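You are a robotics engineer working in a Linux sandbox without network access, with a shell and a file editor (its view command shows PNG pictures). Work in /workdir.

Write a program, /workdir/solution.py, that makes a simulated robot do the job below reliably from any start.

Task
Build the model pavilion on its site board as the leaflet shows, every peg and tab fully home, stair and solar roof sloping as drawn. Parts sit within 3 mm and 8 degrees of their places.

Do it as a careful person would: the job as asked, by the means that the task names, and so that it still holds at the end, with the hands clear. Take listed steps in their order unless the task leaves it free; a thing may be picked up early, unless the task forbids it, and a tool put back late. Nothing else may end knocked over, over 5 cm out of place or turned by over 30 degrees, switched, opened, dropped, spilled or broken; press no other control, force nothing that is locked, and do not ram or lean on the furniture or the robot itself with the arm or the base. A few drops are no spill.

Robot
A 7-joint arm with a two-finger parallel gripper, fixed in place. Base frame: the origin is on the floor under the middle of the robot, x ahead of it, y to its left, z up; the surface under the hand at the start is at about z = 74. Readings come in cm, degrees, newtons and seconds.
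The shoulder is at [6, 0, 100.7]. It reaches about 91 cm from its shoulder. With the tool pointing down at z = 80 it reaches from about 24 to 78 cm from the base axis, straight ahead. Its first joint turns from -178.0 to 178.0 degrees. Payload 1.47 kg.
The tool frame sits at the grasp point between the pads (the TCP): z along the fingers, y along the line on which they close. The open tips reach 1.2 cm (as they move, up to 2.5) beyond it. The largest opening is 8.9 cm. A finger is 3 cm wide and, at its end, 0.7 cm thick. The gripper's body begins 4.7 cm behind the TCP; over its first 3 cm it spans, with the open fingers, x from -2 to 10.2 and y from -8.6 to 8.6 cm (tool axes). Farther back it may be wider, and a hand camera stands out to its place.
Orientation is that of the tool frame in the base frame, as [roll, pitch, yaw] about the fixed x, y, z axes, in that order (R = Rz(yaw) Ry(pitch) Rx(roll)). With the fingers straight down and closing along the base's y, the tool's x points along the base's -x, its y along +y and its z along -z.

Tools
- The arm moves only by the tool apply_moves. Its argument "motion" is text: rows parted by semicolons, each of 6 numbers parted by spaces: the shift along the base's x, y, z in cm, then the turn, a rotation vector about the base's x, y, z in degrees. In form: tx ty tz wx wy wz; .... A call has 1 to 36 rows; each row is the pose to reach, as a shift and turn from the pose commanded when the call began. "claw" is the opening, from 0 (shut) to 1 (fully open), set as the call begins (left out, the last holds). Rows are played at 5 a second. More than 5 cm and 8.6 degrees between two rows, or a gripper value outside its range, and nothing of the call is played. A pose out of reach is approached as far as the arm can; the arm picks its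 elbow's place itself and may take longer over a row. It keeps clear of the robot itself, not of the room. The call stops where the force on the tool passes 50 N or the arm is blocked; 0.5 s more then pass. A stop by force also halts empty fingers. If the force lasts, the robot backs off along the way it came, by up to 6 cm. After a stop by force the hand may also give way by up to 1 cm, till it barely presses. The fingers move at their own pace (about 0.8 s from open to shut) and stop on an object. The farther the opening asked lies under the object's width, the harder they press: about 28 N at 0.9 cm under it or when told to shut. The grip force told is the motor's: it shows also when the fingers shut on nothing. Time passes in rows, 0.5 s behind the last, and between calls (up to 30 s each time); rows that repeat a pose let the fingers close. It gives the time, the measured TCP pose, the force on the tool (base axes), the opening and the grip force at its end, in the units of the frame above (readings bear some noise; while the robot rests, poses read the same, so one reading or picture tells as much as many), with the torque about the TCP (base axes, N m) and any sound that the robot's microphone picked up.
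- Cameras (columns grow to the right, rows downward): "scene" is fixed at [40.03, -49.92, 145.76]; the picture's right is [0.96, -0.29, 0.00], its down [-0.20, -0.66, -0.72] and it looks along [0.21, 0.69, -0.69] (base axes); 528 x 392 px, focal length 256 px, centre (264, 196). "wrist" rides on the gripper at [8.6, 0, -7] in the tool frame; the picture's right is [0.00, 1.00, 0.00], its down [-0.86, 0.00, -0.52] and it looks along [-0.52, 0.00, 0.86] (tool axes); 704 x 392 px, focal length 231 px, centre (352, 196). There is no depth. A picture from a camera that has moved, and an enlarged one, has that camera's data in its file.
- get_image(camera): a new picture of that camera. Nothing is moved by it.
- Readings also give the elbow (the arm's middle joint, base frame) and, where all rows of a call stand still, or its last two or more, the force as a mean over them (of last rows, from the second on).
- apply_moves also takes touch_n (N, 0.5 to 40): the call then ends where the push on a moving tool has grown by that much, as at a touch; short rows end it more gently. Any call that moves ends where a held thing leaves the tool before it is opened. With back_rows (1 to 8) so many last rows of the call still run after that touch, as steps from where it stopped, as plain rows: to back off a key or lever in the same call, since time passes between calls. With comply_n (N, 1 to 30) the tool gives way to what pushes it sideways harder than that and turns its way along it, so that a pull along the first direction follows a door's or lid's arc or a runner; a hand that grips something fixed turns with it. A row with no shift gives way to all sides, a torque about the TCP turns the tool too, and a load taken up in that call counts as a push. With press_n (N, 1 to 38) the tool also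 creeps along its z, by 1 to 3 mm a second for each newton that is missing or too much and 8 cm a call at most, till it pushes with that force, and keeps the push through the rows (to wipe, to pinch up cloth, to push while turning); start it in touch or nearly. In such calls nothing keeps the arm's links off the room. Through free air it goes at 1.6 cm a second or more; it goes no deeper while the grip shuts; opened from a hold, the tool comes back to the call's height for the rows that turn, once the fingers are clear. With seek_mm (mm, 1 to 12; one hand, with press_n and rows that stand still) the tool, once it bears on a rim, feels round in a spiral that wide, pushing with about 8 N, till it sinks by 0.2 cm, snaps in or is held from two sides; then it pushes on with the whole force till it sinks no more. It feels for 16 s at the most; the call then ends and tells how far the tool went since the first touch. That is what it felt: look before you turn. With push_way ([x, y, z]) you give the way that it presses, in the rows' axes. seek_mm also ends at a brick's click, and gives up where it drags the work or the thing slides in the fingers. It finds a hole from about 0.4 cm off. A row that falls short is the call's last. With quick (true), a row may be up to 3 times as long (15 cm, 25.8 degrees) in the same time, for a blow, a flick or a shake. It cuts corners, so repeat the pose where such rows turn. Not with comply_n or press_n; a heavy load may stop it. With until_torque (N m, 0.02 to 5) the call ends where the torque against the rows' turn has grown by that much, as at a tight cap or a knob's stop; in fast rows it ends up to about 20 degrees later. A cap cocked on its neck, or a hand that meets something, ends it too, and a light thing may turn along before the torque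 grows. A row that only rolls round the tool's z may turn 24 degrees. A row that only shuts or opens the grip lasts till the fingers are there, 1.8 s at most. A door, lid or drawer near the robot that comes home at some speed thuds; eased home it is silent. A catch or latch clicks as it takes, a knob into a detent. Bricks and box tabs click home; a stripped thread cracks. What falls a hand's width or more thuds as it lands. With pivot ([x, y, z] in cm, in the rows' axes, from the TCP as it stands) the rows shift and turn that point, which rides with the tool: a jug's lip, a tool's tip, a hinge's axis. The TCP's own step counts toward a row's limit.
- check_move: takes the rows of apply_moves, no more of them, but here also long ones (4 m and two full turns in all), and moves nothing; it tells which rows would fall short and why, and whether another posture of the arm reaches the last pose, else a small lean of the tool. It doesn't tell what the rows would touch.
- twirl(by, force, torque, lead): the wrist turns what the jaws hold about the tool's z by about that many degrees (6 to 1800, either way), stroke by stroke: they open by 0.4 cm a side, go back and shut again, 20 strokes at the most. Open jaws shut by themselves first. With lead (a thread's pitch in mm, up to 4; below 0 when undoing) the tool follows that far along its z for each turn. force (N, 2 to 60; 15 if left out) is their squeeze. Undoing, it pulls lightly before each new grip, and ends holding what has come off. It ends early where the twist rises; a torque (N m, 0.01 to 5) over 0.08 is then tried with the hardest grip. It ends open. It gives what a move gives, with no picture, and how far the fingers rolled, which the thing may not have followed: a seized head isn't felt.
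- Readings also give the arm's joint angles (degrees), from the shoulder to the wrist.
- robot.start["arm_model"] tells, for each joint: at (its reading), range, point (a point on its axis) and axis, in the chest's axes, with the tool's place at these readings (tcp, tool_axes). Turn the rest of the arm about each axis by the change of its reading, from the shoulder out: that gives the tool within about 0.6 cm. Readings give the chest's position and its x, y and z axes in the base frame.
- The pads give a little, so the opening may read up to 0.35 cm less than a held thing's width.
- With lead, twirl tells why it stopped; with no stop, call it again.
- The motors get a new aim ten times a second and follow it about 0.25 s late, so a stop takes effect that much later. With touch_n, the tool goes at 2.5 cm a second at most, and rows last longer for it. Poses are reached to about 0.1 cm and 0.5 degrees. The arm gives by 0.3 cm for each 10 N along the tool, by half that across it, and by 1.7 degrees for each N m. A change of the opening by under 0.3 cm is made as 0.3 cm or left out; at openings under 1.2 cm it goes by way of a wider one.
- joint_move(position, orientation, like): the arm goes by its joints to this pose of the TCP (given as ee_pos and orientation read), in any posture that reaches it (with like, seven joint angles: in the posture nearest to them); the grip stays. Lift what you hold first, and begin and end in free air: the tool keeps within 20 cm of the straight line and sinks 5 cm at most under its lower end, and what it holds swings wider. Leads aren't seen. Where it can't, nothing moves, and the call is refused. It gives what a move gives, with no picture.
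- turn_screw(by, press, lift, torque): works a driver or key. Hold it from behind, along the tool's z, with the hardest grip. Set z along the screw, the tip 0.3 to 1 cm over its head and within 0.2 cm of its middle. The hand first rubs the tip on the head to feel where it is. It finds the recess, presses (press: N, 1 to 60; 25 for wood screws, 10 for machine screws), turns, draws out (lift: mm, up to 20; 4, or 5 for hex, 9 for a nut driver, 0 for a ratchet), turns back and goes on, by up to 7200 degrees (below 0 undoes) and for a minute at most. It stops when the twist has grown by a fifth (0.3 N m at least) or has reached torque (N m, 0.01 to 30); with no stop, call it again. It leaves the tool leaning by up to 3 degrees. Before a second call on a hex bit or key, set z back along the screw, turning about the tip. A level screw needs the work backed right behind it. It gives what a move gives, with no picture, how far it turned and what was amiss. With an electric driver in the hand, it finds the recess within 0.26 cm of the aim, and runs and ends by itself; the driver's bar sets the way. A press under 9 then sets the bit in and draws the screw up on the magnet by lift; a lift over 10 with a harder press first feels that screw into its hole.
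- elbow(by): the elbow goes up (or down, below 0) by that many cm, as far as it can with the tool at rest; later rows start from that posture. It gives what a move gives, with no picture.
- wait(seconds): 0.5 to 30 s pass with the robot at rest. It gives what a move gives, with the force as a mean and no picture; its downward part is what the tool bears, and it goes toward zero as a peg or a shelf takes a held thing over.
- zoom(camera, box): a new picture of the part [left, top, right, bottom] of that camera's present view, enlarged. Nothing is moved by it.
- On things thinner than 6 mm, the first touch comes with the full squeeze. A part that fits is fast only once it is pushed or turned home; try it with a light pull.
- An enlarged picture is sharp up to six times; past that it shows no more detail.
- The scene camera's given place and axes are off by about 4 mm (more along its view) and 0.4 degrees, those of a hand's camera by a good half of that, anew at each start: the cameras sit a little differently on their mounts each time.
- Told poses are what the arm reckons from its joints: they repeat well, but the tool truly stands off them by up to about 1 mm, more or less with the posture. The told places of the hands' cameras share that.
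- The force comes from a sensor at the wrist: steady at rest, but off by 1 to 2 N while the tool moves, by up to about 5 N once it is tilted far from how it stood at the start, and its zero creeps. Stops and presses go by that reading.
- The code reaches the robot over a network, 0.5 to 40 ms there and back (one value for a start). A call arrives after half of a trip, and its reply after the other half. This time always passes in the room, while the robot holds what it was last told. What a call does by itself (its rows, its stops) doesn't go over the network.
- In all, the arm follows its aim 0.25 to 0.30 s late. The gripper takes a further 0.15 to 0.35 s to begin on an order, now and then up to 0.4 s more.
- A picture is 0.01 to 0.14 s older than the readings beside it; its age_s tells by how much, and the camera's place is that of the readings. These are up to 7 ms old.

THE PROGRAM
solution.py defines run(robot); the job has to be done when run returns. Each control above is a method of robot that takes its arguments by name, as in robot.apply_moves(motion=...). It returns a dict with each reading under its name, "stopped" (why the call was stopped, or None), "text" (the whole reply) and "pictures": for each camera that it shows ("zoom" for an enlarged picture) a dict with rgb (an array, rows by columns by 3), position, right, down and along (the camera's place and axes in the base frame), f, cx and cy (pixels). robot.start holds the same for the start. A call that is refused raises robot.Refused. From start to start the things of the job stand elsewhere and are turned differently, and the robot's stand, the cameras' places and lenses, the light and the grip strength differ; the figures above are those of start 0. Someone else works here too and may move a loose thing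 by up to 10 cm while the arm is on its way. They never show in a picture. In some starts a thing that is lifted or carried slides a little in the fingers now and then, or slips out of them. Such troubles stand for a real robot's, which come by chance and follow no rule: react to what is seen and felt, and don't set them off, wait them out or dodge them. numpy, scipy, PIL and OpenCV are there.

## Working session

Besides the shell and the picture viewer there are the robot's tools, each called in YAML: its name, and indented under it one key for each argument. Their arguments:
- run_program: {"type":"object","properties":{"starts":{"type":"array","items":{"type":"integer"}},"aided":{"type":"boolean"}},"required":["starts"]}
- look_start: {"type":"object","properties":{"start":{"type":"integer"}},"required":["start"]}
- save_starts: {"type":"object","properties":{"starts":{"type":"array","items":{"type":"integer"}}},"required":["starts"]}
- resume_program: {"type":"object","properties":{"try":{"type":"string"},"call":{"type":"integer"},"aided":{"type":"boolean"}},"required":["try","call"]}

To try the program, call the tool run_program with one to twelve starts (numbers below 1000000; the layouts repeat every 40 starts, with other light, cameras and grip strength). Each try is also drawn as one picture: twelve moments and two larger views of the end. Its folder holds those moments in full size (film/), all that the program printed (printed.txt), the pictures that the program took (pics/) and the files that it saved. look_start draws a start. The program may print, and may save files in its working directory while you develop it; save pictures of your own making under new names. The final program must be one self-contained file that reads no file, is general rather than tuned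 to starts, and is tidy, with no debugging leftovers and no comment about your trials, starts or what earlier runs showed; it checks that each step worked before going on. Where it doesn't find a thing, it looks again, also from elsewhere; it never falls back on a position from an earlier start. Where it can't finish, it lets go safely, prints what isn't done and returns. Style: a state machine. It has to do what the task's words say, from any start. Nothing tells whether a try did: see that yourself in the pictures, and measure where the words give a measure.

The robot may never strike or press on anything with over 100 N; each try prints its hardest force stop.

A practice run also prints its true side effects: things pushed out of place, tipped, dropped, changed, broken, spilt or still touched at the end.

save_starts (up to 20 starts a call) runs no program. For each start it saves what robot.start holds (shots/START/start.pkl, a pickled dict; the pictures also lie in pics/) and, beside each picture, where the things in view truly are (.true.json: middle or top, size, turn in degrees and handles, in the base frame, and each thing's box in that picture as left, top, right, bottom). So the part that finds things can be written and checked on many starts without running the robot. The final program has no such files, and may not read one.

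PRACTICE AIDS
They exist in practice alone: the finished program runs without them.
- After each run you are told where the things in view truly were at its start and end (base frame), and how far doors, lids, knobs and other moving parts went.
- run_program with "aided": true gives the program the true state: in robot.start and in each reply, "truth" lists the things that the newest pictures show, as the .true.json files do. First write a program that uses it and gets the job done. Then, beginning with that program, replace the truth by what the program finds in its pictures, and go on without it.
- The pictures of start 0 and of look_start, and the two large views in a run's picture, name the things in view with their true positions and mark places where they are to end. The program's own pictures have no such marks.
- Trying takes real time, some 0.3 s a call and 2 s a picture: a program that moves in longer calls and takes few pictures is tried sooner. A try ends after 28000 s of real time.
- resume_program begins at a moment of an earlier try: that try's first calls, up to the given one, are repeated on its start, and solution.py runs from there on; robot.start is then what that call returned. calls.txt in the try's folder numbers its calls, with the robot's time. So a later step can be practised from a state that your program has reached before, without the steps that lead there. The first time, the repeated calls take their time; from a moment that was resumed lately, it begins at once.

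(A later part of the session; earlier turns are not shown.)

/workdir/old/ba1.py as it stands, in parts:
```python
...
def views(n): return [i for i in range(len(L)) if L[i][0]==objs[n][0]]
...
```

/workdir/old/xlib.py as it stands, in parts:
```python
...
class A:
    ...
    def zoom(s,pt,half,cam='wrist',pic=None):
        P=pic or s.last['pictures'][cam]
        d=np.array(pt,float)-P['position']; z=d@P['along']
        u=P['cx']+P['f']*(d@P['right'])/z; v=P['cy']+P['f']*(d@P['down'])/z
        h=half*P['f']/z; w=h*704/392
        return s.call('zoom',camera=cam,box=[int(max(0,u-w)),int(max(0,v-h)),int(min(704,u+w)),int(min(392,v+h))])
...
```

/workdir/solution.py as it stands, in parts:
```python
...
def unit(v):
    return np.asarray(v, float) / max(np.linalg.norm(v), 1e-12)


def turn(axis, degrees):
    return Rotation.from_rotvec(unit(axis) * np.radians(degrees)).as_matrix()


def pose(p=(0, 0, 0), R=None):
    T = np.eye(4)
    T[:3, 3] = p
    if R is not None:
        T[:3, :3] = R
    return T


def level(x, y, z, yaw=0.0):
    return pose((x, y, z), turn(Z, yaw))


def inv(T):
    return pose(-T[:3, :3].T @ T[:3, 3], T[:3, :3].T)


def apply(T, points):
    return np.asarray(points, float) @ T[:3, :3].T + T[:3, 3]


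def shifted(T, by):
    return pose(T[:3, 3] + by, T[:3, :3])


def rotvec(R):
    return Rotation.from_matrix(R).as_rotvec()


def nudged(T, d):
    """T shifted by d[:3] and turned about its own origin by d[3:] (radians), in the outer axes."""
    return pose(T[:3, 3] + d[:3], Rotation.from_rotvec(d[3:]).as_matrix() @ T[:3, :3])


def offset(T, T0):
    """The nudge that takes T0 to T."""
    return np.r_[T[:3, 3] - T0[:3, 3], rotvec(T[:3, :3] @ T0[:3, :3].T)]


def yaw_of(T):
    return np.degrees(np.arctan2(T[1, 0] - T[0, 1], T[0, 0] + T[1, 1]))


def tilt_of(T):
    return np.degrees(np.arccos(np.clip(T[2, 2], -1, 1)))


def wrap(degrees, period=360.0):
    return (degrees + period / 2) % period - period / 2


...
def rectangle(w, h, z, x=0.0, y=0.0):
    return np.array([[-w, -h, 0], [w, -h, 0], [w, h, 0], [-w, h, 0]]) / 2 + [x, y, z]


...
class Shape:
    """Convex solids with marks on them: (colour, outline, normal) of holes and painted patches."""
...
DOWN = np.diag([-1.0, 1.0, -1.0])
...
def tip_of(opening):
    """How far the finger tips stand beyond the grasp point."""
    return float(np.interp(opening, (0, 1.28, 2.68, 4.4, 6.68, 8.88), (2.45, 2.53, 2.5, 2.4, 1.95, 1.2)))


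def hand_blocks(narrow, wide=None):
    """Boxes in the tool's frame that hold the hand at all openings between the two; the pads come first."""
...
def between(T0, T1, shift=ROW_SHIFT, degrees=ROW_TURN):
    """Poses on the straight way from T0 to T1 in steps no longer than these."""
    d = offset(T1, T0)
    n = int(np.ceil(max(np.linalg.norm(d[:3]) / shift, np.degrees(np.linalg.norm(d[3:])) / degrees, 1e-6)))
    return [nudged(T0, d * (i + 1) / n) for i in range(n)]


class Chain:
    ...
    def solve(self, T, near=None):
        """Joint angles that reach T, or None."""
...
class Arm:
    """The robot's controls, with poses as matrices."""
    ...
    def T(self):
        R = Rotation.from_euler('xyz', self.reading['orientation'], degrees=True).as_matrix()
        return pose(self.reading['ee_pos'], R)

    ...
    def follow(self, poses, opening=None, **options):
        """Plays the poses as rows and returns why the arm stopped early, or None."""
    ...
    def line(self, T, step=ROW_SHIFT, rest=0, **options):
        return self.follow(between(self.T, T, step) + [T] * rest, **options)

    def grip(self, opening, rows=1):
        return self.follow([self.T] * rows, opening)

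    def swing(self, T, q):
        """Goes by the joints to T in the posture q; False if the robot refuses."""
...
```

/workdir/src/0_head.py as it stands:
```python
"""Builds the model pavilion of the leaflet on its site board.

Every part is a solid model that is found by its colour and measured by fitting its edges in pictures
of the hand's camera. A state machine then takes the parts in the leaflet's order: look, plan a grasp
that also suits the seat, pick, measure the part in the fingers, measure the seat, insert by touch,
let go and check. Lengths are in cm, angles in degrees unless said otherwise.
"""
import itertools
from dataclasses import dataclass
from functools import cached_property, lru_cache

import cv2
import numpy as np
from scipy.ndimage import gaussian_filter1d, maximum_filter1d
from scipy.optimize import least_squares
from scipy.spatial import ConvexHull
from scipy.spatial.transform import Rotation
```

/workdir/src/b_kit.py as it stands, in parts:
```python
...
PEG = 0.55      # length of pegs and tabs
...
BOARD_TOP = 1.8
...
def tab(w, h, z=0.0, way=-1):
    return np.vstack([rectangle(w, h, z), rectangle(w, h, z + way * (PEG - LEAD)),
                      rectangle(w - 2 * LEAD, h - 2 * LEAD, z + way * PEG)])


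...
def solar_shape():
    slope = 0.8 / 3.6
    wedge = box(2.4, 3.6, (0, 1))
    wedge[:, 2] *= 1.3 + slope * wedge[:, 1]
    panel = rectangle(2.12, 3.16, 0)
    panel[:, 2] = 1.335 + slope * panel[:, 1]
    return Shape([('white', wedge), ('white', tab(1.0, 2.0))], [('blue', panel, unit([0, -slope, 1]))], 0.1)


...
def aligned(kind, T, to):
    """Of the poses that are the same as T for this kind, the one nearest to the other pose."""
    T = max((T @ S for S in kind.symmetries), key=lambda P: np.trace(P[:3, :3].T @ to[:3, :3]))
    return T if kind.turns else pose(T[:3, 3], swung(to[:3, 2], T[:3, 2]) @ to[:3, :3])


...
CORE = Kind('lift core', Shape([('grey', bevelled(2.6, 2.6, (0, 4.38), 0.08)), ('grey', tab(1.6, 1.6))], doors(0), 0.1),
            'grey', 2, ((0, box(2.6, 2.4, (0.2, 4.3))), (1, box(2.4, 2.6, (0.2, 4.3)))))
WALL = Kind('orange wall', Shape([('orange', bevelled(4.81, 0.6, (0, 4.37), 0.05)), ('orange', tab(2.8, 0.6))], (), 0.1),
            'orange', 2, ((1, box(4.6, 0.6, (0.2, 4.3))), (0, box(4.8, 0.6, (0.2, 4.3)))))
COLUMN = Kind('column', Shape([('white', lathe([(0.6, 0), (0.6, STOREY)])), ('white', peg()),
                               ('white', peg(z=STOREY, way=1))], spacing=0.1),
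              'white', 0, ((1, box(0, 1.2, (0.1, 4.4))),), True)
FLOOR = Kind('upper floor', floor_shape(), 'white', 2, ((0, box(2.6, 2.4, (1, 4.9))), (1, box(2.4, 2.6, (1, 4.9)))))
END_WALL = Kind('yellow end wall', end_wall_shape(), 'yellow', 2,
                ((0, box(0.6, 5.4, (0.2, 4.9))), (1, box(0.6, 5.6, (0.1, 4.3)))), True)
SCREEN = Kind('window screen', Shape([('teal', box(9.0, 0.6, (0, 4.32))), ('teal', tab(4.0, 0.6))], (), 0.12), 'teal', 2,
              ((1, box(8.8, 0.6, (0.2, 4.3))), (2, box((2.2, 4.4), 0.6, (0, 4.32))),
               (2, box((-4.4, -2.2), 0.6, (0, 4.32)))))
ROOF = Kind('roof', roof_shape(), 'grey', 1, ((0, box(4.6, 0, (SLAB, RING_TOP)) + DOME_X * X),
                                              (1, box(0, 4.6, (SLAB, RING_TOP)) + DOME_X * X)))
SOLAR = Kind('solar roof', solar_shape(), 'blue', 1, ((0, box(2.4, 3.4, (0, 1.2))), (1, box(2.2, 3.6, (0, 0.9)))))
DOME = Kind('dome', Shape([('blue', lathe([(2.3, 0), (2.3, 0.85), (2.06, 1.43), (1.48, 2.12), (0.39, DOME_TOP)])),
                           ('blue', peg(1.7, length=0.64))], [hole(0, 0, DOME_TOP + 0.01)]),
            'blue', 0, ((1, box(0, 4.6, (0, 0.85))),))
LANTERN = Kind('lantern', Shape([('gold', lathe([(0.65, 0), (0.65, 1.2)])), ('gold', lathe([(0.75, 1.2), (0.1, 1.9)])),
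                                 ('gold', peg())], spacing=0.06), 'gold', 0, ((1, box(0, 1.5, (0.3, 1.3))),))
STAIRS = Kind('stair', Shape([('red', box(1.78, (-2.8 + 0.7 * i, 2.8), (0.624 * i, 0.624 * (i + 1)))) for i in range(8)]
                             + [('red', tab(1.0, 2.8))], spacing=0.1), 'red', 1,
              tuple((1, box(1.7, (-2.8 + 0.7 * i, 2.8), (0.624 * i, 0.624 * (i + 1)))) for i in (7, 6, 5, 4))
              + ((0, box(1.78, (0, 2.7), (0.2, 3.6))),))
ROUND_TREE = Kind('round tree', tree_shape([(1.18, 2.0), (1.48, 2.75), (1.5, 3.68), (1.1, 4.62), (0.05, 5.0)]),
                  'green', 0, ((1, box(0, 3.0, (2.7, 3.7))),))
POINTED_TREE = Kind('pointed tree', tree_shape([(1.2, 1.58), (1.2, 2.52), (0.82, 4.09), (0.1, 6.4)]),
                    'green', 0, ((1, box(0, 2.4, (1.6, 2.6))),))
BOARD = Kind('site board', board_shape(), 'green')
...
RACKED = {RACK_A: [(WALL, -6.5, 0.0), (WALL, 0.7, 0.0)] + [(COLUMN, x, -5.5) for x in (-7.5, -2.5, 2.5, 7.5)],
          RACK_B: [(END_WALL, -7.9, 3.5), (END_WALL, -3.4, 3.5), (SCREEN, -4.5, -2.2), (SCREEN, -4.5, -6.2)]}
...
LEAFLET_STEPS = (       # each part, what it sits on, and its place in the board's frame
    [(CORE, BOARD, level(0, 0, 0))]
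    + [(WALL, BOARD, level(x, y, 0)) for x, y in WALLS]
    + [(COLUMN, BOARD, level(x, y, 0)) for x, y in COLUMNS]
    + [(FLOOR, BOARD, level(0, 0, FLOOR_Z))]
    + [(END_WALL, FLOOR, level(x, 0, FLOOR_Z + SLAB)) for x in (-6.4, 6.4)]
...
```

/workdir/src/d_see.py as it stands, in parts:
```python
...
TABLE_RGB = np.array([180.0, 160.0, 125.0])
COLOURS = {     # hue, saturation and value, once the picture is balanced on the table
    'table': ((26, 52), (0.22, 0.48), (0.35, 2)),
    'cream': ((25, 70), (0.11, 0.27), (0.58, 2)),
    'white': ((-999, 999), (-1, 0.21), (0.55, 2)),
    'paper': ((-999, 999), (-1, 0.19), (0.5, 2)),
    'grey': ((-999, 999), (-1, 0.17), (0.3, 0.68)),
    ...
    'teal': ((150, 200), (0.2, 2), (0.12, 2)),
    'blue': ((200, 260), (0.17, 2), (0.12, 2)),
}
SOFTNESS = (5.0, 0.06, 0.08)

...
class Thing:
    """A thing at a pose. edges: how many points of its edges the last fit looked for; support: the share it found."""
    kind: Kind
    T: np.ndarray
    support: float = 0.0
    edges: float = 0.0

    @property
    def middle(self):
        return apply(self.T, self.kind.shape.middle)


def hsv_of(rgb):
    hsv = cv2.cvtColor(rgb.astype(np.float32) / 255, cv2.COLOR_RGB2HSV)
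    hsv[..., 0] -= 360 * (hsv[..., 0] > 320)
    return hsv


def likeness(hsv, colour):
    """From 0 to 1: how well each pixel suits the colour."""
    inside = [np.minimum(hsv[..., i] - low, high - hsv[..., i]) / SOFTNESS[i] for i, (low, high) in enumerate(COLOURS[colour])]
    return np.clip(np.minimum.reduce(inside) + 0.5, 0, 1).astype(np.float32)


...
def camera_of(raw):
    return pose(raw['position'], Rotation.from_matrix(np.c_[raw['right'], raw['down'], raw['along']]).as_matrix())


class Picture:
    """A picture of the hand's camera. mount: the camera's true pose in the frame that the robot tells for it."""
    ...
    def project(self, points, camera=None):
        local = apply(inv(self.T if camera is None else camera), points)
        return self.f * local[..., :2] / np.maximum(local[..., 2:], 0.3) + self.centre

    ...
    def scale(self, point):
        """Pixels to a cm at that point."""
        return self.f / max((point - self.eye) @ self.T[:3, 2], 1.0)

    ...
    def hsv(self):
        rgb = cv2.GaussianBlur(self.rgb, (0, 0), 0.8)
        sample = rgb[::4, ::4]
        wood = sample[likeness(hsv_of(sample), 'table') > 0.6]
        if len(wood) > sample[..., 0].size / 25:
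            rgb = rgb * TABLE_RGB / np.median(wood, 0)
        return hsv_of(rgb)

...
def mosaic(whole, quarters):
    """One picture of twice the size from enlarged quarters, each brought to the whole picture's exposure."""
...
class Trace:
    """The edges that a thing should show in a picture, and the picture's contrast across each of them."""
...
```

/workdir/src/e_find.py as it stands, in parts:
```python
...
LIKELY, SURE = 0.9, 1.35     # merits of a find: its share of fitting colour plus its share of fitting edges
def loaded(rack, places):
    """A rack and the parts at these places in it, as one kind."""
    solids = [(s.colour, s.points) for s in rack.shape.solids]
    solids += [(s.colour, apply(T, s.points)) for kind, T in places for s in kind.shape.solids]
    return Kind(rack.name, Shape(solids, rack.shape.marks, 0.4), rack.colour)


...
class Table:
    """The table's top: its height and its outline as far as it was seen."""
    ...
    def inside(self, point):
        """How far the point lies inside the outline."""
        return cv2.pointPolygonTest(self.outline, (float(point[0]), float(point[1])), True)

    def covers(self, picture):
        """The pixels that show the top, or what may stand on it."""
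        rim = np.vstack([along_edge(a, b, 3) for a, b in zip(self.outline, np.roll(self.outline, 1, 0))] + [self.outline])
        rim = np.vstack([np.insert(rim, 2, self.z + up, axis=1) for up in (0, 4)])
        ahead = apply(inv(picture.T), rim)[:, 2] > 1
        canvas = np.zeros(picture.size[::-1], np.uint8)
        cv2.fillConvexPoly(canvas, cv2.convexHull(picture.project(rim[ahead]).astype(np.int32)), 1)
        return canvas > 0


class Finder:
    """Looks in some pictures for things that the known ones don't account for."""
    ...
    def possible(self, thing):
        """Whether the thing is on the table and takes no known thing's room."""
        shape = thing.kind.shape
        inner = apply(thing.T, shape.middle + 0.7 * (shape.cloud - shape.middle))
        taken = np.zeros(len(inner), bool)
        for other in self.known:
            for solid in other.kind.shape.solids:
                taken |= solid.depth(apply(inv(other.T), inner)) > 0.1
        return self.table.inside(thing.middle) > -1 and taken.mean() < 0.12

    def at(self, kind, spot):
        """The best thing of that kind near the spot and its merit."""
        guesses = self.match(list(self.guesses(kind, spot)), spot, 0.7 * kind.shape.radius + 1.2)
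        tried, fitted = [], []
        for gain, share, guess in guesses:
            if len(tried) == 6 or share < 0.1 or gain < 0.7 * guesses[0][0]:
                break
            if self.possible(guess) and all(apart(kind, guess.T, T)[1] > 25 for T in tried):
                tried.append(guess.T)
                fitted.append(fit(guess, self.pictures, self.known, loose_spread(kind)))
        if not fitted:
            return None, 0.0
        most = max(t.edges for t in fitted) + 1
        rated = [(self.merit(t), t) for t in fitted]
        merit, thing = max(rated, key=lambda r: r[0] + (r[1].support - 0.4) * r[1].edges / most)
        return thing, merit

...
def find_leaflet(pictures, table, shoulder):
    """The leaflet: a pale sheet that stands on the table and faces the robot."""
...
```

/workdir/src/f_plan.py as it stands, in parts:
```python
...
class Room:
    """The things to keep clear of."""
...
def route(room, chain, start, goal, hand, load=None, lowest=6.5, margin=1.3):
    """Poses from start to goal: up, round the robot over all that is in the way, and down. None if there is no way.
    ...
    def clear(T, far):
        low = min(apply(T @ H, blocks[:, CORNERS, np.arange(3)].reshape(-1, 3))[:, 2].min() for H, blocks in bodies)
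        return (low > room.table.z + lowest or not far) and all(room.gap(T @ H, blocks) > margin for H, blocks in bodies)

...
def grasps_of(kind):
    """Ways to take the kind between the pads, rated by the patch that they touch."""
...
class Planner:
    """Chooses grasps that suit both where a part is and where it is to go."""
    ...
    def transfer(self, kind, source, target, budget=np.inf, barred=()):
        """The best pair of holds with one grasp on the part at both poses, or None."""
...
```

View /workdir/tmp/m.png

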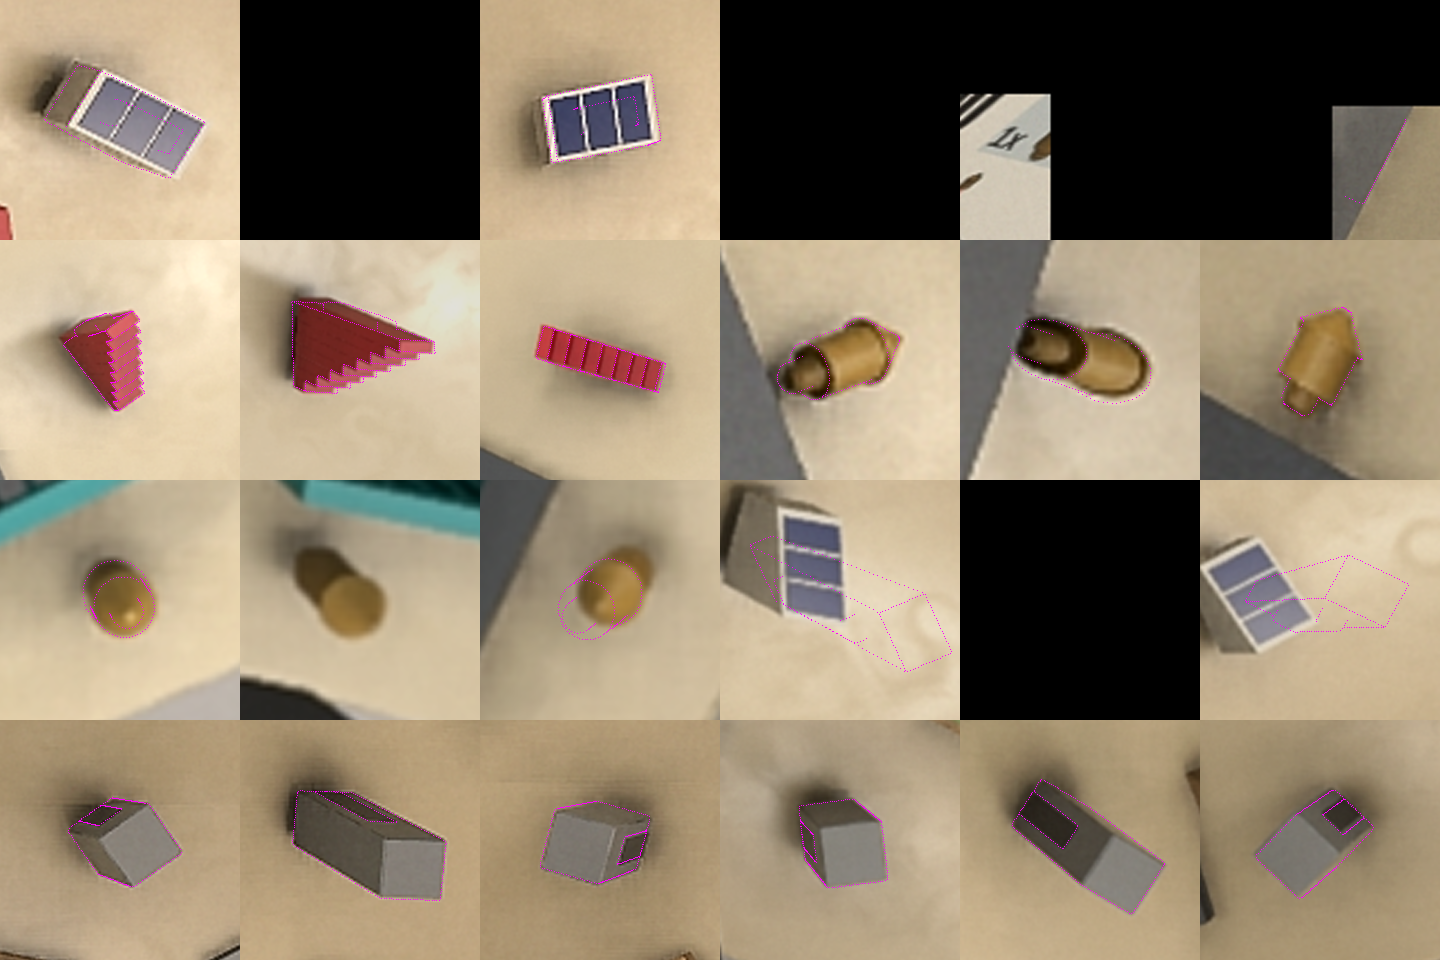

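```bash
cd /workdir && python3 - <<'EOF'
s=open('src/d_see.py').read()
s=s.replace("(-999, 999)","(-50, 150)")
s=s.replace("'blue': ((200, 260), (0.17, 2), (0.12, 2))","'blue': ((200, 275), (0.09, 2), (0.12, 2))")
s=s.replace('''    hsv[..., 0] -= 360 * (hsv[..., 0] > 320)
''','''    hsv[..., 0] = np.where(hsv[..., 1] < 0.09, 40, wrap(hsv[..., 0] - 120) + 120)
''')
s=s.replace("(-50, 150)","(-70, 150)")
open('src/d_see.py','w').write(s)
s=open('src/b_kit.py').read()
s=s.replace('''    panel = rectangle(2.12, 3.16, 0)
    panel[:, 2] = 1.335 + slope * panel[:, 1]
    return Shape([('white', wedge), ('white', tab(1.0, 2.0))], [('blue', panel, unit([0, -slope, 1]))], 0.1)''','''    cells = [rectangle(2.12, 0.98, 1.335, 0, y) for y in (-1.09, 0, 1.09)]
    marks = [('blue', cell + np.outer(slope * cell[:, 1], Z), unit([0, -slope, 1])) for cell in cells]
    return Shape([('white', wedge), ('white', tab(1.0, 2.0))], marks, 0.1)''')
open('src/b_kit.py','w').write(s)
s=open('src/e_find.py').read()
s=s.replace('''        """The pixels that show the top, or what may stand on it."""''','''        """The pixels that show the top or things before it."""''')
s=s.replace('''        rim = np.vstack([np.insert(rim, 2, self.z + up, axis=1) for up in (0, 4)])
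''','''        rim = np.insert(rim, 2, self.z, axis=1)
''')
s=s.replace("self.table.inside(thing.middle) > -1 and","self.table.inside(thing.middle) > 0 and")
s=s.replace("key=lambda r: r[0] + (r[1].support - 0.4) * r[1].edges / most)","key=lambda r: r[0] + (r[1].support - 0.4) * r[1].edges / most + 0.08 * (tilt_of(r[1].T) < 20))")
open('src/e_find.py','w').write(s)
EOF
cat > src/g_scene.py <<'EOF'

# ---------------------------------------------------------------- what is known of the table
TABLE_Z = 74.0
STILL = np.array([0.15, 0.15, 0.1, 1.5, 1.5, 2.0])      # spread for a thing that was measured before
IN_HAND = np.array([0.25, 0.06, 0.25, 1.0, 4.0, 1.0])   # spread for a part in the fingers, in the tool's frame
FLAT = np.array([0.25, 0.25, 0.15, 0.4, 0.4, 1.0])      # spread for the board, the racks and the slabs
SEARCH_ORDER = (FLOOR, ROOF, END_WALL, SCREEN, WALL, DOME, STAIRS, ROUND_TREE, POINTED_TREE, SOLAR, CORE, LANTERN, COLUMN)


def calibrated(board, pictures):
    """The camera's pose on its mount that makes these pictures agree on the board, and the board's pose."""
    fits = [(p, fit(board, [p], [], FLAT * 2)) for p in pictures]
    seen = [(p.told, inv(p.T) @ fitted.T) for p, fitted in fits if fitted.support > 0.45 and fitted.edges > 300]

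    def errors(x):
        mount, T = nudged(np.eye(4), x[:6]), nudged(board.T, x[6:])
        rows = [x[:6] / np.repeat([0.25, 0.005], 3), T[2, :2] / 0.001]
        for told, local in seen:
            rows.append(offset(told @ mount @ local, T) / np.repeat([0.002 * np.linalg.norm(local[:3, 3]), 0.003], 3))
        return np.concatenate(rows)

    x = least_squares(errors, np.zeros(12), loss='soft_l1').x
    return nudged(np.eye(4), x[:6]), nudged(board.T, x[6:])


class Scene:
    """The table and the things on it."""

    def __init__(self):
        self.table = self.board = self.leaflet = None
        self.racks, self.loose, self.built = [], [], []

    def things(self, *but):
        everything = [self.board, self.leaflet] + self.racks + self.loose + self.built
        return [t for t in everything if t is not None and t not in but]

    def room(self, *but):
        return Room(self.table, self.things(*but))

    def finder(self, pictures, *but):
        return Finder(pictures, self.table, self.things(*but))

    def lacking(self, *others):
        """The kinds of which some part isn't known, once for each such part."""
        kinds = [kind for kind, _, _ in LEAFLET_STEPS]
        for thing in self.loose + self.built + list(others):
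            kinds.remove(thing.kind)
        return sorted(kinds, key=SEARCH_ORDER.index)

    def move_board(self, T):
        for thing in self.built:
            thing.T = T @ inv(self.board.T) @ thing.T
        self.board.T = T

    def find_racks(self, pictures):
        for kind, places in RACKED.items():
            if all(rack.kind is not kind for rack in self.racks):
                places = [(part, level(x, y, 0)) for part, x, y in places]
                rack, merit = self.finder(pictures).find(loaded(kind, places))
                if merit > LIKELY:
                    self.racks.append(Thing(kind, rack.T))
                    self.loose += [Thing(part, rack.T @ T) for part, T in places if part in self.lacking()]

    def find_parts(self, pictures, *held):
        """Looks for the parts that aren't known."""
        failed = set()
        for kind in self.lacking(*held):
            thing, merit = (None, 0) if kind in failed else self.finder(pictures).find(kind)
            if merit > LIKELY:
                self.loose.append(thing)
            else:
                failed.add(kind)

    def in_view(self, thing, picture):
        """Whether the picture shows most of the thing."""
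        outline = thing.kind.shape.outline(apply(inv(thing.T), picture.eye))[0]
        return len(Trace(thing, picture, self.things(thing), 0).points) > 0.55 * len(outline)

    def review(self, picture, *but):
        """Forgets the loose parts that the picture shows to be gone from their places; tells whether any were."""
        gone = []
        for thing in self.loose:
            if thing not in but and picture.scale(thing.middle) > 7 and self.in_view(thing, picture):
                finder = self.finder([picture], thing)
                if finder.merit(Thing(thing.kind, thing.T)) < 0.2:
                    if finder.merit(fit(thing, [picture], self.things(), STILL)) < 0.5:
                        gone.append(thing)
        self.loose = [thing for thing in self.loose if thing not in gone]
        return bool(gone)
EOF
cat > src/h_build.py <<'EOF'

# ---------------------------------------------------------------- the builder
ENTRY = 0.8     # how far the peg's end stands over its hole while the two are measured


class Builder:
    """The state machine. Each state is a method that does one thing and returns the next state."""

    def __init__(self, robot):
        self.robot, self.arm, self.scene = robot, Arm(robot), Scene()
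        self.chain = self.arm.chain
        self.camera = inv(self.arm.T) @ camera_of(robot.start['pictures']['wrist'])
        self.mount = np.eye(4)
        self.views = []
        self.step = 0
        self.part = self.take = self.put = self.H = None
        self.tries = Counter()

    def run(self):
        state = self.survey
        while state is not None:
            state = state()

    # ------------------------------------------------------------ looking
    def picture(self, raw):
        tool = camera_of(raw) @ inv(self.camera)
        return Picture(raw, tool, self.arm.opening, self.mount)

    def look(self, *things):
        """The hand camera's picture, and an enlarged one of these things."""
        pictures = [self.picture(self.robot.get_image(camera='wrist')['pictures']['wrist'])]
        if things:
            whole, size = pictures[0], np.array(pictures[0].size)
            uv = np.clip(whole.project(np.vstack([apply(t.T, t.kind.shape.points) for t in things])), 0, size)
            share = np.clip(((np.ptp(uv, axis=0) + 2.0 * whole.scale(things[0].middle)) / size).max(), 0.25, 0.6)
            corner = np.clip((uv.min(0) + uv.max(0) - share * size) / 2, 0, size * (1 - share))
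            frame = np.r_[corner, corner + share * size].astype(int).tolist()
            pictures.append(self.picture(self.robot.zoom(camera='wrist', box=frame)['pictures']['zoom']))
        return pictures

    def scan(self):
        """The hand camera's whole view at twice the detail."""
        whole = self.robot.get_image(camera='wrist')['pictures']['wrist']
        h, w = whole['rgb'].shape[:2]
        quarters = [self.robot.zoom(camera='wrist', box=[x, y, x + w // 2, y + h // 2])['pictures']['zoom']
                    for y in (0, h // 2) for x in (0, w // 2)]
        return self.picture(mosaic(whole, quarters))

    def viewpoint(self, point, distance, twist=0.0, lean=28.0):
        """The tool's pose that puts the point in the middle of the picture."""
        R = turn(Z, self.chain.bearing(point) + 180 + twist) @ turn(Y, lean) @ DOWN
        return pose(point - R @ apply(self.camera, distance * Z), R)

    def overlook(self, bearing, radius):
        """Adds a view of the table from high over that place."""
        z = self.scene.table.z if self.scene.table else TABLE_Z
        T = self.viewpoint(np.r_[self.chain.shoulder[:2] + radius * turn(Z, bearing)[:2, 0], z], 47)
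        q = self.chain.solve(T)
        if q is not None and self.arm.swing(T, q):
            self.arm.line(T, rest=1)
            self.views.append(self.scan())

    # ------------------------------------------------------------ moving
    def travel(self, goal, opening=None):
        """Takes the hand, and what it holds, to the goal by a clear way; tells whether it got there."""
        arm = self.arm
        held = self.H is not None
        hand = hand_blocks(*sorted(round(w, 1) for w in (arm.opening, arm.opening if opening is None else opening)))
        load = (self.H, self.part.kind.shape.blocks) if held else None
        path = route(self.scene.room(self.part if held else None), self.chain, arm.T, goal, hand, load)
        if path is None:
            return False
        step = 3.0 if held else 4.0
        rows = between(arm.T, path[0], 2.0) + [path[0]] * bool(path[0][2, 3] > arm.T[2, 3] + 0.5)
        for T, following in zip(path[1:], path[2:] + [None]):
            if following is None or len(between(rows[-1], following, step)) > 1:
                rows += between(rows[-1], T, step)
        if arm.follow(rows, opening):
            return False
        if abs(arm.q[2]) > 20:
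            arm.reading = self.robot.elbow(by=20)
        return not arm.line(goal, 0.5 if held else 2.0, rest=1, **(dict(touch_n=5) if held else {}))

    # ------------------------------------------------------------ states: getting to know the table
    def survey(self):
        arm, scene = self.arm, self.scene
        arm.line(shifted(arm.T, Z * max(TABLE_Z + 38 - arm.T[2, 3], 0.1)), opening=0)
        first = self.chain.bearing(arm.T[:3, 3])
        for aside in (0, -np.sign(first) * 40, np.sign(first) * 40, -np.sign(first) * 80):
            self.overlook(first + aside, 52)
            scene.table = Table(TABLE_Z, self.views, self.chain.shoulder[:2] - 120)
            board, merit = scene.finder(self.views).find(BOARD)
            if merit > 1.2:
                break
        else:
            return self.give_up('the site board was not found')
        bearing = self.chain.bearing(board.middle)
        self.views.clear()
        for aside, radius in ((0, 52), (38, 52), (50, 34), (0, 32), (-50, 34), (-38, 52)):
            self.overlook(bearing + aside, radius)
        scene.board = fit(board, self.views, [], np.array([0.5, 0.5, 1.0, 0.2, 0.2, 2.0]))
        scene.table = Table(scene.board.T[2, 3] - BOARD_TOP, self.views, self.chain.shoulder[:2] - 120)
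        merit, leaflet = find_leaflet(self.views, scene.table, self.chain.shoulder)
        scene.leaflet = leaflet if merit > 1.5 else None
        return self.calibrate

    def calibrate(self):
        scene, pictures = self.scene, list(self.views)
        for twist, lean in ((-110, 5), (-50, -8), (0, 25), (50, -8), (110, 5)):
            T = self.viewpoint(scene.board.middle, 25, twist, lean)
            if scene.room().gap(T, hand_blocks(0), 3) > 2.5 and self.travel(T):
                pictures.append(self.scan())
        self.mount, scene.board.T = calibrated(scene.board, pictures)
        scene.table.z = scene.board.T[2, 3] - BOARD_TOP
        self.views = [p.remounted(self.mount) for p in pictures]
        return self.take_stock

    def take_stock(self):
        self.scene.find_racks(self.views)
        self.scene.find_parts(self.views)
        self.views.clear()
        return self.choose

    # ------------------------------------------------------------ states: one part
    @property
    def host(self):
        """The thing that this step's part sits on, and its own place in the board's frame."""
        host = LEAFLET_STEPS[self.step][1]
        for thing, (kind, _, place) in zip(self.scene.built, LEAFLET_STEPS):
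            if kind is host:
                return thing, place
        return self.scene.board, np.eye(4)

    @property
    def seat(self):
        host, place = self.host
        return host.T @ inv(place) @ LEAFLET_STEPS[self.step][2]

    def choose(self):
        if self.step == len(LEAFLET_STEPS):
            return self.finish
        kind = LEAFLET_STEPS[self.step][0]
        self.tries['choose', self.step] += 1
        if self.tries['choose', self.step] > 6:
            return self.give_up('too many tries')
        for part in [t for t in self.scene.loose if t.kind is kind]:
            holds = Planner(self.chain, self.scene.room(part)).transfer(kind, part.T, self.seat)
            if holds:
                self.part, (self.take, self.put) = part, holds
                return self.approach
        return self.give_up(f'no way to take the {kind.name}')

    def approach(self):
        part, take = self.part, self.take
        if not self.travel(shifted(take.tool, HOVER * Z), take.grasp.width + take.play):
            return self.give_up('no way to the part')
        pictures = self.look(part)
        finder = self.scene.finder(pictures, part)
        fitted = fit(Thing(part.kind, take.T), pictures, finder.known, STILL)
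        merit = finder.merit(fitted)
        if merit < LIKELY:
            return self.give_up('part not there')
        part.T = take.T = fitted.T
        return self.pick

    def pick(self):
        arm, tool = self.arm, self.take.tool
        arm.line(shifted(tool, (HOVER - 1.5) * Z), 1.0)
        if arm.line(tool, 0.5, touch_n=4):
            return self.give_up('touched')
        arm.line(tool)
        arm.grip(0)
        self.H = inv(arm.T) @ self.part.T
        self.H[1, 3] -= (inv(arm.T) @ tool)[1, 3]
        if arm.line(shifted(arm.T, 2.0 * Z), 0.4, rest=1):
            return self.give_up('lift')
        self.measure_held(self.look(Thing(self.part.kind, arm.T @ self.H)))
        return self.carry

    def measure_held(self, pictures):
        tool = pictures[0].tool
        frame = tool @ pose((0, 0, tip_of(self.arm.opening) - 0.8))
        held = fit(Thing(self.part.kind, tool @ self.H), pictures, self.scene.things(self.part), IN_HAND, frame)
        self.H = inv(tool) @ held.T
        return held

    def tool_for(self, up):
        """The tool's pose that has the held part that far over its seat."""
        seat = aligned(self.part.kind, self.seat, self.put.T)
        if not self.part.kind.turns:
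            seat = aligned(self.part.kind, seat, self.put.tool @ self.H)
        return shifted(seat, up * Z) @ inv(self.H)

    def carry(self):
        if not self.travel(self.tool_for(PEG + ENTRY)):
            return self.give_up('no way to the seat')
        return self.align

    def align(self):
        scene, arm = self.scene, self.arm
        for _ in range(3):
            self.part.T = arm.T @ self.H
            pictures = self.look(self.part, Thing(self.part.kind, self.seat))
            self.part.T = self.measure_held(pictures).T
            host = self.host[0]
            fitted = fit(host, pictures, scene.things(), FLAT)
            if host is scene.board:
                scene.move_board(fitted.T)
            else:
                host.T = fitted.T
            d = offset(self.tool_for(PEG + ENTRY), pictures[0].tool)
            if np.linalg.norm(d[:2]) < 0.25 and np.linalg.norm(d[3:]) < 0.025:
                break
            arm.line(self.tool_for(PEG + ENTRY), 0.5, rest=1)
        return self.insert

    def insert(self):
        arm = self.arm
        arm.line(self.tool_for(PEG + 0.3), 0.3, rest=1)
        arm.line(self.tool_for(PEG + 0.3))
        arm.line(self.tool_for(-0.5), 0.1, touch_n=5)
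        short = arm.T[2, 3] - self.tool_for(0)[2, 3]
        if short > 0.25:
            return self.give_up('stuck')
        return self.release

    def release(self):
        arm = self.arm
        self.part.T, self.H = arm.T @ self.H, None
        arm.grip(self.put.grasp.width + self.put.play)
        arm.line(shifted(arm.T, 5 * Z), 1.0, rest=1)
        return self.check

    def check(self):
        scene, part = self.scene, self.part
        pictures = self.look(part)
        part.T = fit(Thing(part.kind, self.seat), pictures, scene.things(part), STILL).T
        scene.loose.remove(part)
        scene.built.append(part)
        self.step += 1
        return self.choose

    def finish(self):
        self.arm.line(shifted(self.arm.T, 10 * Z))
        return None

    def give_up(self, why):
        print('not done:', why)
        return None


def run(robot):
    Builder(robot).run()
EOF
python3 - <<'EOF'
s=open('/workdir/src/0_head.py').read()
s=s.replace("from dataclasses","from collections import Counter\nfrom dataclasses").replace("import itertools\n","import copy\nimport itertools\n")
open('/workdir/src/0_head.py','w').write(s)
s=open('/workdir/src/d_see.py').read()
s=s.replace('''    @property
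    def eye(self):''','''    def remounted(self, mount):
        other = copy.copy(self)
        other.T = self.told @ mount
        other.maps = {colour: m for colour, m in self.maps.items() if colour in COLOURS}
        return other

    @property
    def eye(self):''')
open('/workdir/src/d_see.py','w').write(s)
EOF
cat > exp/dbg.py <<'EOF'


# ======== development wrapper (not part of the final program)
import pickle,time,traceback,sys,base64
np.set_printoptions(suppress=True,precision=2,linewidth=200)
KN={k:n for n,k in list(globals().items()) if isinstance(k,Kind) and n.isupper()}
LOG=open('log.txt','w'); T0=time.time()
def log(*a): print(*a,file=LOG,flush=True)
class Spy:
    def __init__(s,r): s._r=r; s.start=r.start; s.Refused=r.Refused; s.n=0; s.t=0
    def __getattr__(s,name):
        def call(**k):
            s.n+=1; r=getattr(s._r,name)(**k)
            if 'ee_pos' in r:
                s.t=r['t']
                m=k.get('motion',''); kk={a:b for a,b in k.items() if a not in('motion','like','position','orientation')}
                log(f"   #{s.n} {name} n={m.count(';')+1} last=[{' '.join('%.2f'%float(v) for v in m.split(';')[-1].split())}] {kk} -> p={r['ee_pos']} o={r['orientation']} F={r['contact_force']} w={r['width']} g={r['grip_force']} q3={r['joint angles'][2]} q7={r['joint angles'][6]}", ('STOP '+str(r['stopped'])) if r['stopped'] else '', *[l for l in r['text'].split('\n') if 'sound' in l.lower() or 'heard' in l.lower() or 'short' in l.lower()])
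            return r
        return call
SPY=None; SHEET=[]
def crop(p,t,things,size=260):
    c=p.project(t.middle); h=(t.kind.shape.radius*1.15+0.5)*p.scale(t.middle); k=size/2/h
    M=np.array([[k,0,size/2-k*c[0]+0.5*k-0.5],[0,k,size/2-k*c[1]+0.5*k-0.5]])
    im=cv2.warpAffine(np.clip(p.rgb,0,255).astype(np.uint8)[...,::-1].copy(),M,(size,size),flags=cv2.INTER_LINEAR)
    for u,v in (Trace(t,p,things,0.1).uv-c)*k+size/2:
        if 0<=u<size and 0<=v<size: im[int(v),int(u)]=(255,0,255)
    return im
_fit=fit
def fit(thing,pictures,others,spread,frame=None):
    r=_fit(thing,pictures,others,spread,frame)
    who=sys._getframe(1).f_code.co_name
    if who not in('at','<listcomp>','calibrated','review'):
        d=offset(r.T,thing.T)
        if frame is not None: d=np.r_[frame[:3,:3].T@(apply(r.T@inv(thing.T),frame[:3,3])-frame[:3,3]),frame[:3,:3].T@d[3:]]
        log(f"  fit[{who}] #{SPY.n} {thing.kind.name}: d={d[:3]} r={np.degrees(d[3:])} sup={r.support:.2f} n={r.edges:.0f} at {r.T[:3,3]} tilt {tilt_of(r.T):.1f}")
        im=crop(pictures[0 if thing.kind.shape.radius>7 else -1],r,[o for o in others if o is not thing])
        cv2.putText(im,f'{SPY.n} {who} {r.support:.2f}',(2,12),0,0.42,(0,255,255),1); SHEET.append(im)
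        FITS.append((SPY.n,who,KN.get(thing.kind),thing.T,r.T,spread,frame,[(KN[o.kind],o.T) for o in others if o is not thing],[(p.T,p.tool,p.opening,p.f,p.centre) for p in pictures]))
    return r
FITS=[]
_find=Finder.find
def find(s,kind,*a,**k):
    t0=time.time(); t,m=_find(s,kind,*a,**k)
    log(f"  find {kind.name}: {m:.2f}",*(() if t is None else (t.middle,f'yaw {yaw_of(t.T):.0f} tilt {tilt_of(t.T):.0f} sup {t.support:.2f}')),f'{time.time()-t0:.1f}s'); return t,m
Finder.find=find
class Pk(pickle.Pickler):
    def persistent_id(s,o):
        if isinstance(o,Kind): return KN[o]
        if isinstance(o,type) and o.__name__ in('Thing','Scene','Table','Hold','Grasp','Chain'): return o.__name__
class Un(pickle.Unpickler):
    def persistent_load(s,n): return globals()[n]
import io
def dump(b):
    f=io.BytesIO(); Pk(f).dump({k:v for k,v in vars(b).items() if k not in('robot','arm','views')}); return f.getvalue()
def run(robot):
    global SPY
    SPY=Spy(robot); snaps={}
    if RESUME:
        n,name,blob=RESUME; b=Builder.__new__(Builder); vars(b).update(Un(io.BytesIO(base64.b64decode(blob))).load()); SPY.n=n
        b.robot=SPY; b.views=[]; b.arm=Arm.__new__(Arm); b.arm.robot=SPY; b.arm.chain=b.chain; b.arm.reading=robot.start if 'ee_pos' in robot.start else SPY.wait(seconds=0.5); state=getattr(b,name)
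    else:
        b=Builder(SPY); state=b.survey
    try:
        while state is not None:
            if state.__name__=='choose' and b.step>=STOP: break
            log(f"[{state.__name__}] step {b.step} call {SPY.n} t={SPY.t:.0f} real={time.time()-T0:.0f}")
            snaps[len(snaps)]=(SPY.n,state.__name__,b.step,dump(b))
            was=state.__name__; state=state()
            if was=='calibrate': log('  mount',b.mount[:3,3],np.degrees(rotvec(b.mount[:3,:3])),'board',b.scene.board.T[:3,3],yaw_of(b.scene.board.T))
            if was=='choose' and b.take is not None and state is not None:
                log('  grasp',b.part.kind.name,'G',b.take.grasp.G[:3,3],'z',b.take.grasp.G[:3,2],'w',b.take.grasp.width,'costs %.2f %.2f %.2f'%(b.take.grasp.cost,b.take.cost,b.put.cost),'play',b.take.play,b.put.play)
    except Exception:
        log(traceback.format_exc()); print(traceback.format_exc()[-600:])
    print('steps',b.step,'real %.0f s'%(time.time()-T0),dict((k,v) for k,v in b.tries.items() if v>1))
    pickle.dump(dict(snaps=snaps,fits=FITS),open('dbg.pkl','wb'))
    for i in range(0,len(SHEET),35):
        S=SHEET[i:i+35]; S+=[S[0]*0]*(-len(S)%7)
        cv2.imwrite(f'sheet{i//35}.png',np.vstack([np.hstack(S[j:j+7]) for j in range(0,len(S),7)]))
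EOF
cat > mk.sh <<'EOF'
#!/bin/bash
# usage: mk.sh [stop step] [run dir] [snapshot call]     (no arguments: the final program)
if [ -z "$1" ]; then cat src/*.py > solution.py; exit; fi
cat src/*.py exp/dbg.py > solution.py
echo "STOP=$1" >> solution.py
if [ -z "$2" ]; then echo "RESUME=None" >> solution.py; else python3 - "$2" "$3" "$4" >> solution.py <<'PY'
import pickle,sys,base64
S=pickle.load(open(f'runs/{sys.argv[1]}/dbg.pkl','rb'))['snaps']
n,name,step,blob=[s for s in S.values() if s[0]==int(sys.argv[2]) and (not sys.argv[3] or s[1]==sys.argv[3])][0]
print('RESUME=',(n,name,base64.b64encode(blob).decode()))
PY
fi
EOF
./mk.sh 3; python3 -c "
import ast;ast.parse(open('solution.py').read())"
```

```text
(no output)
```

run_program:
  starts: [1]

```text
start 1: the program ran to its end; ended at 54 s after 87 calls; force stops 0; side effects: none; picture: runs/009_start1/film.png
truly, at the start (base frame, cm): model site board middle [38.5, 2.3, 74.9], turned -3.0 degrees; grey lift core middle [57.6, -8.0, 76.5], turned -46.0 degrees; white column middle [27.5, 36.0, 77.2], turned -90.0 degrees; white column middle [27.5, 31.0, 77.2], turned -90.0 degrees; white column middle [27.5, 26.0, 77.2], turned -90.0 degrees; white column middle [27.5, 21.0, 77.2], turned -90.0 degrees; orange wall middle [33.0, 35.0, 76.9], turned -90.0 degrees; yellow end wall middle [33.3, -21.5, 77.2], turned -91.0 degrees; teal window screen middle [27.5, -25.0, 76.9], turned -91.0 degrees; round tree middle [32.8, 51.6, 76.8], turned -72.0 degrees; orange wall middle [33.0, 27.8, 76.9], turned -90.0 degrees; yellow end wall middle [33.2, -26.0, 77.2], turned -91.0 degrees; teal window screen middle [23.5, -24.9, 76.9], turned -91.0 degrees; round tree middle [33.3, 44.9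, 76.8], turned -82.0 degrees; pointed tree middle [48.7, 20.4, 77.5], turned -106.0 degrees; red stair middle [45.7, -38.8, 76.8], turned -160.0 degrees
truly, at the end (base frame, cm): model site board middle [38.5, 2.3, 74.9], turned -3.0 degrees; grey lift core middle [57.6, -8.0, 76.5], turned -46.0 degrees; white column middle [27.5, 36.0, 77.2], turned -90.0 degrees; white column middle [27.5, 31.0, 77.2], turned -90.0 degrees; white column middle [27.5, 26.0, 77.2], turned -90.0 degrees; white column middle [27.5, 21.0, 77.2], turned -90.0 degrees; orange wall middle [33.0, 35.0, 76.9], turned -90.0 degrees; yellow end wall middle [33.3, -21.5, 77.2], turned -91.0 degrees; teal window screen middle [27.5, -25.0, 76.9], turned -91.0 degrees; round tree middle [32.8, 51.6, 76.8], turned -72.0 degrees; orange wall middle [33.0, 27.8, 76.9], turned -90.0 degrees; yellow end wall middle [33.2, -26.0, 77.2], turned -91.0 degrees; teal window screen middle [23.5, -24.9, 76.9], turned -91.0 degrees; round tree middle [33.3, 44.9, 76.8], turned -82.0 degrees; pointed tree middle [48.7, 20.4, 77.5], turned -106.0 degrees; red stair middle [45.7, -38.8, 76.8], turned -160.0 degrees
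not done: no way to take the lift core
steps 0 real 89 s {}
```

```bash
cd /workdir && cut -c1-230 runs/009_start1/log.txt | grep -v "^   #" ; grep "^   #" runs/009_start1/log.txt | tail -8 | cut -c1-230
```

```text
[survey] step 0 call 0 t=0 real=0
  find site board: 1.16 [38.64  2.3  74.92] yaw -3 tilt 0 sup 0.96 0.2s
  find site board: 1.55 [38.54  2.26 74.86] yaw -2 tilt 0 sup 0.92 0.4s
  fit[survey] #51 site board: d=[0.08 0.12 0.02] r=[-0.08  0.01 -0.25] sup=0.96 n=3005 at [36.19  3.98 75.78] tilt 0.1
[calibrate] step 0 call 51 t=28 real=36
  mount [ 0.16 -0.01  0.08] [-0.04 -0.09  0.2 ] board [36.13  3.92 75.78] -2.8687042553143027
[take_stock] step 0 call 87 t=54 real=62
  find rack of walls and columns: 1.55 [33.11 28.54 76.99] yaw -90 tilt 0 sup 0.91 2.6s
  find rack of screens and end walls: 1.18 [ 29.76 -29.52  76.92] yaw -90 tilt 0 sup 0.91 4.2s
  find upper floor: 1.48 [56.37 32.75 76.49] yaw 41 tilt 0 sup 0.93 2.1s
  find roof: 1.56 [ 52.92 -23.    74.83] yaw -53 tilt 0 sup 0.99 2.2s
  find dome: 1.79 [ 58.08 -39.97  75.47] yaw 1 tilt 2 sup 0.95 0.5s
  find stair: 1.39 [ 45.81 -38.88  76.65] yaw -160 tilt 1 sup 0.96 1.7s
  find round tree: 1.77 [33.44 45.04 76.71] yaw 1 tilt 0 sup 0.95 1.4s
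  find round tree: 1.75 [32.91 51.73 76.72] yaw 1 tilt 0 sup 0.95 1.3s
  find pointed tree: 1.62 [48.86 20.43 77.49] yaw -4 tilt 0 sup 0.90 0.5s
  find solar roof: 1.21 [ 50.36 -49.56  75.01] yaw 160 tilt 0 sup 0.93 2.6s
  find lift core: 0.82 [57.72 -8.01 76.44] yaw 44 tilt 0 sup 0.73 4.2s
  find lantern: 1.60 [ 40.74 -23.51  75.16] yaw 1 tilt 0 sup 0.94 1.6s
[choose] step 0 call 87 t=54 real=89
   #60 apply_moves n=14 last=[5.31 -1.50 -1.01 13.68 3.13 59.67] {} -> p=[43.06, -2.15, 88.53] o=[-179.8, 8.2, -46.2] F=[-0.2, -0.1, 0.1] w=0.0 g=23.0 q3=13.5 q7=34.2 
   #61 apply_moves n=2 last=[-0.01 -0.05 -0.05 -0.28 0.00 0.39] {} -> p=[43.07, -2.22, 88.54] o=[179.7, 8.1, -45.6] F=[0.0, -0.2, 0.1] w=0.0 g=22.9 q3=13.6 q7=34.2 
   #67 apply_moves n=13 last=[-6.51 4.43 1.21 -11.79 -32.04 48.38] {} -> p=[36.53, 2.25, 89.72] o=[-179.9, -25.0, 4.2] F=[0.1, -0.1, -0.2] w=0.0 g=22.7 q3=8.0 q7=-7.8 
   #68 apply_moves n=2 last=[0.03 -0.04 0.03 -0.09 -0.01 -0.08] {} -> p=[36.53, 2.22, 89.74] o=[-179.8, -25.0, 4.2] F=[0.2, 0.0, 0.1] w=0.0 g=23.1 q3=7.9 q7=-7.8 
   #74 apply_moves n=13 last=[5.81 5.30 -1.05 -16.78 29.62 48.51] {} -> p=[42.4, 7.48, 88.71] o=[179.7, 7.7, 54.1] F=[0.2, 0.1, -0.3] w=0.0 g=23.1 q3=9.7 q7=-37.4 
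   #75 apply_moves n=2 last=[-0.06 0.04 -0.23 -0.07 0.42 0.02] {} -> p=[42.3, 7.54, 88.5] o=[-179.8, 8.2, 54.2] F=[-0.1, 0.1, -0.1] w=0.0 g=23.4 q3=9.8 q7=-37.2 
   #81 apply_moves n=14 last=[-4.97 -2.30 1.06 13.73 -1.61 59.69] {} -> p=[37.35, 5.23, 89.53] o=[-180.0, -5.1, 114.0] F=[0.3, -0.2, -0.2] w=0.0 g=22.7 q3=-4.8 q7=-109.2 
   #82 apply_moves n=2 last=[-0.02 0.01 0.03 -0.09 -0.04 0.16] {} -> p=[37.34, 5.22, 89.53] o=[-180.0, -5.0, 114.0] F=[0.2, 0.0, -0.1] w=0.0 g=22.9 q3=-4.8 q7=-109.1 
```

```bash
cd /workdir && python3 - <<'EOF'
s=open('src/d_see.py').read()
i=s.index('COLOURS = {'); j=s.index('SOFTNESS')
s=s[:i]+'''WARM = (-70, 150)
COLOURS = {     # ranges of hue, saturation and value, once the picture is balanced on the table
    'table': [((26, 52), (0.22, 0.48), (0.35, 2))],
    'cream': [((25, 70), (0.11, 0.27), (0.58, 2))],
    'white': [(WARM, (-1, 0.21), (0.55, 2))],
    'paper': [(WARM, (-1, 0.19), (0.5, 2))],
    'grey': [(WARM, (-1, 0.17), (0.3, 0.68)), (WARM, (-1, 0.3), (0.12, 0.5))],
    'dark': [(WARM, (-1, 0.22), (0.1, 0.5))],
    'red': [((-20, 9), (0.5, 2), (0.15, 2))],
    'orange': [((9, 27), (0.6, 2), (0.2, 2))],
    'brown': [((15, 42), (0.4, 0.8), (0.1, 0.52))],
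    'gold': [((29, 52), (0.52, 2), (0.25, 2))],
    'yellow': [((30, 55), (0.56, 2), (0.25, 2))],
    'green': [((65, 150), (0.28, 2), (0.1, 2))],
    'teal': [((150, 200), (0.2, 2), (0.12, 2))],
    'blue': [((200, 275), (0.09, 2), (0.12, 2))],
}
'''+s[j:]
s=s.replace('''    inside = [np.minimum(hsv[..., i] - low, high - hsv[..., i]) / SOFTNESS[i] for i, (low, high) in enumerate(COLOURS[colour])]
    return np.clip(np.minimum.reduce(inside) + 0.5, 0, 1).astype(np.float32)''','''    inside = [np.minimum.reduce([np.minimum(hsv[..., i] - low, high - hsv[..., i]) / SOFTNESS[i]
                                 for i, (low, high) in enumerate(ranges)]) for ranges in COLOURS[colour]]
    return np.clip(np.maximum.reduce(inside) + 0.5, 0, 1).astype(np.float32)''')
open('src/d_see.py','w').write(s)
EOF
cat >> dev.py <<'EOF'
import io,os
class Un(pickle.Unpickler):
    def persistent_load(s,n): return globals()[n]
def rdir(r): return glob.glob(f'/workdir/runs/{r}*')[0] if not os.path.isdir(f'/workdir/runs/{r}') else f'/workdir/runs/{r}'
def snap(r,call,name=None):
    S=pickle.load(open(rdir(r)+'/dbg.pkl','rb'))['snaps']
    n,nm,step,blob=[s for s in S.values() if s[0]==call and name in(None,s[1])][0]
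    b=Builder.__new__(Builder); vars(b).update(Un(io.BytesIO(blob)).load()); return b
def raw(r,call):
    f=glob.glob(rdir(r)+f'/pics/{call+1:03d}_*.png')[0]; j=json.load(open(f[:-4]+'.json'))
    return dict({k:np.array(v) if isinstance(v,list) else v for k,v in j.items()},rgb=cv2.imread(f)[...,::-1].copy())
def pic(r,call,b,opening=0,scan=False):
    w=raw(r,call)
    if scan: w=mosaic(w,[raw(r,call+i) for i in range(1,5)])
    return Picture(w,camera_of(w)@inv(b.camera),opening,b.mount)
def scans(r,b,upto):
    C=[l.split() for l in open(rdir(r)+'/calls.txt')]
    return [pic(r,int(c[0]),b,0,True) for c in C if c[3]=='get_image' and int(c[0])<=upto]
EOF
cat runs/009_start1/pics/005_wrist.json; cat > tmp/t5.py <<'EOF'
exec(open('dev.py').read())
b=snap('009',87,'choose'); P=scans('009',b,87)[2:]
print(len(P))
t,m=b.scene.finder(P).find(CORE); print(m,t.support,t.middle,yaw_of(t.T))
b.scene.loose.append(t)
for i,(k,h,T) in enumerate(LEAFLET_STEPS):
    t0=time.time(); part=[t for t in b.scene.loose if t.kind is k][0]; seat=b.scene.board.T@T
    r=Planner(b.chain,b.scene.room(part)).transfer(k,part.T,seat)
    if r:
        a,c=r; print(k.name,len(grasps_of(k)),'G',a.grasp.G[:3,3],'z',a.grasp.G[:3,2],'w %.1f'%a.grasp.width,'costs %.2f %.2f %.2f'%(a.grasp.cost,a.cost,c.cost),a.play,c.play,'%.1fs'%(time.time()-t0))
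    else: print(k.name,None,time.time()-t0)
    b.scene.loose.remove(part); part.T=seat; b.scene.built.append(part)
EOF
python3 tmp/t5.py
```

```text
{"position": [60.06, 7.9, 120.97], "right": [0.1454, -0.9894, -0.0004], "down": [-0.9878, -0.1452, 0.0562], "along": [-0.0556, -0.0078, -0.9985], "f": 230.7, "cx": 352.0, "cy": 196.0, "age_s": 0.031}Traceback (most recent call last):
  File "/workdir/tmp/t5.py", line 2, in <module>
    b=snap('009',87,'choose'); P=scans('009',b,87)[2:]
                                 ~~~~~^^^^^^^^^^^^
  File "<string>", line 58, in scans
  File "<string>", line 53, in pic
  File "<string>", line 50, in raw
IndexError: list index out of range
```

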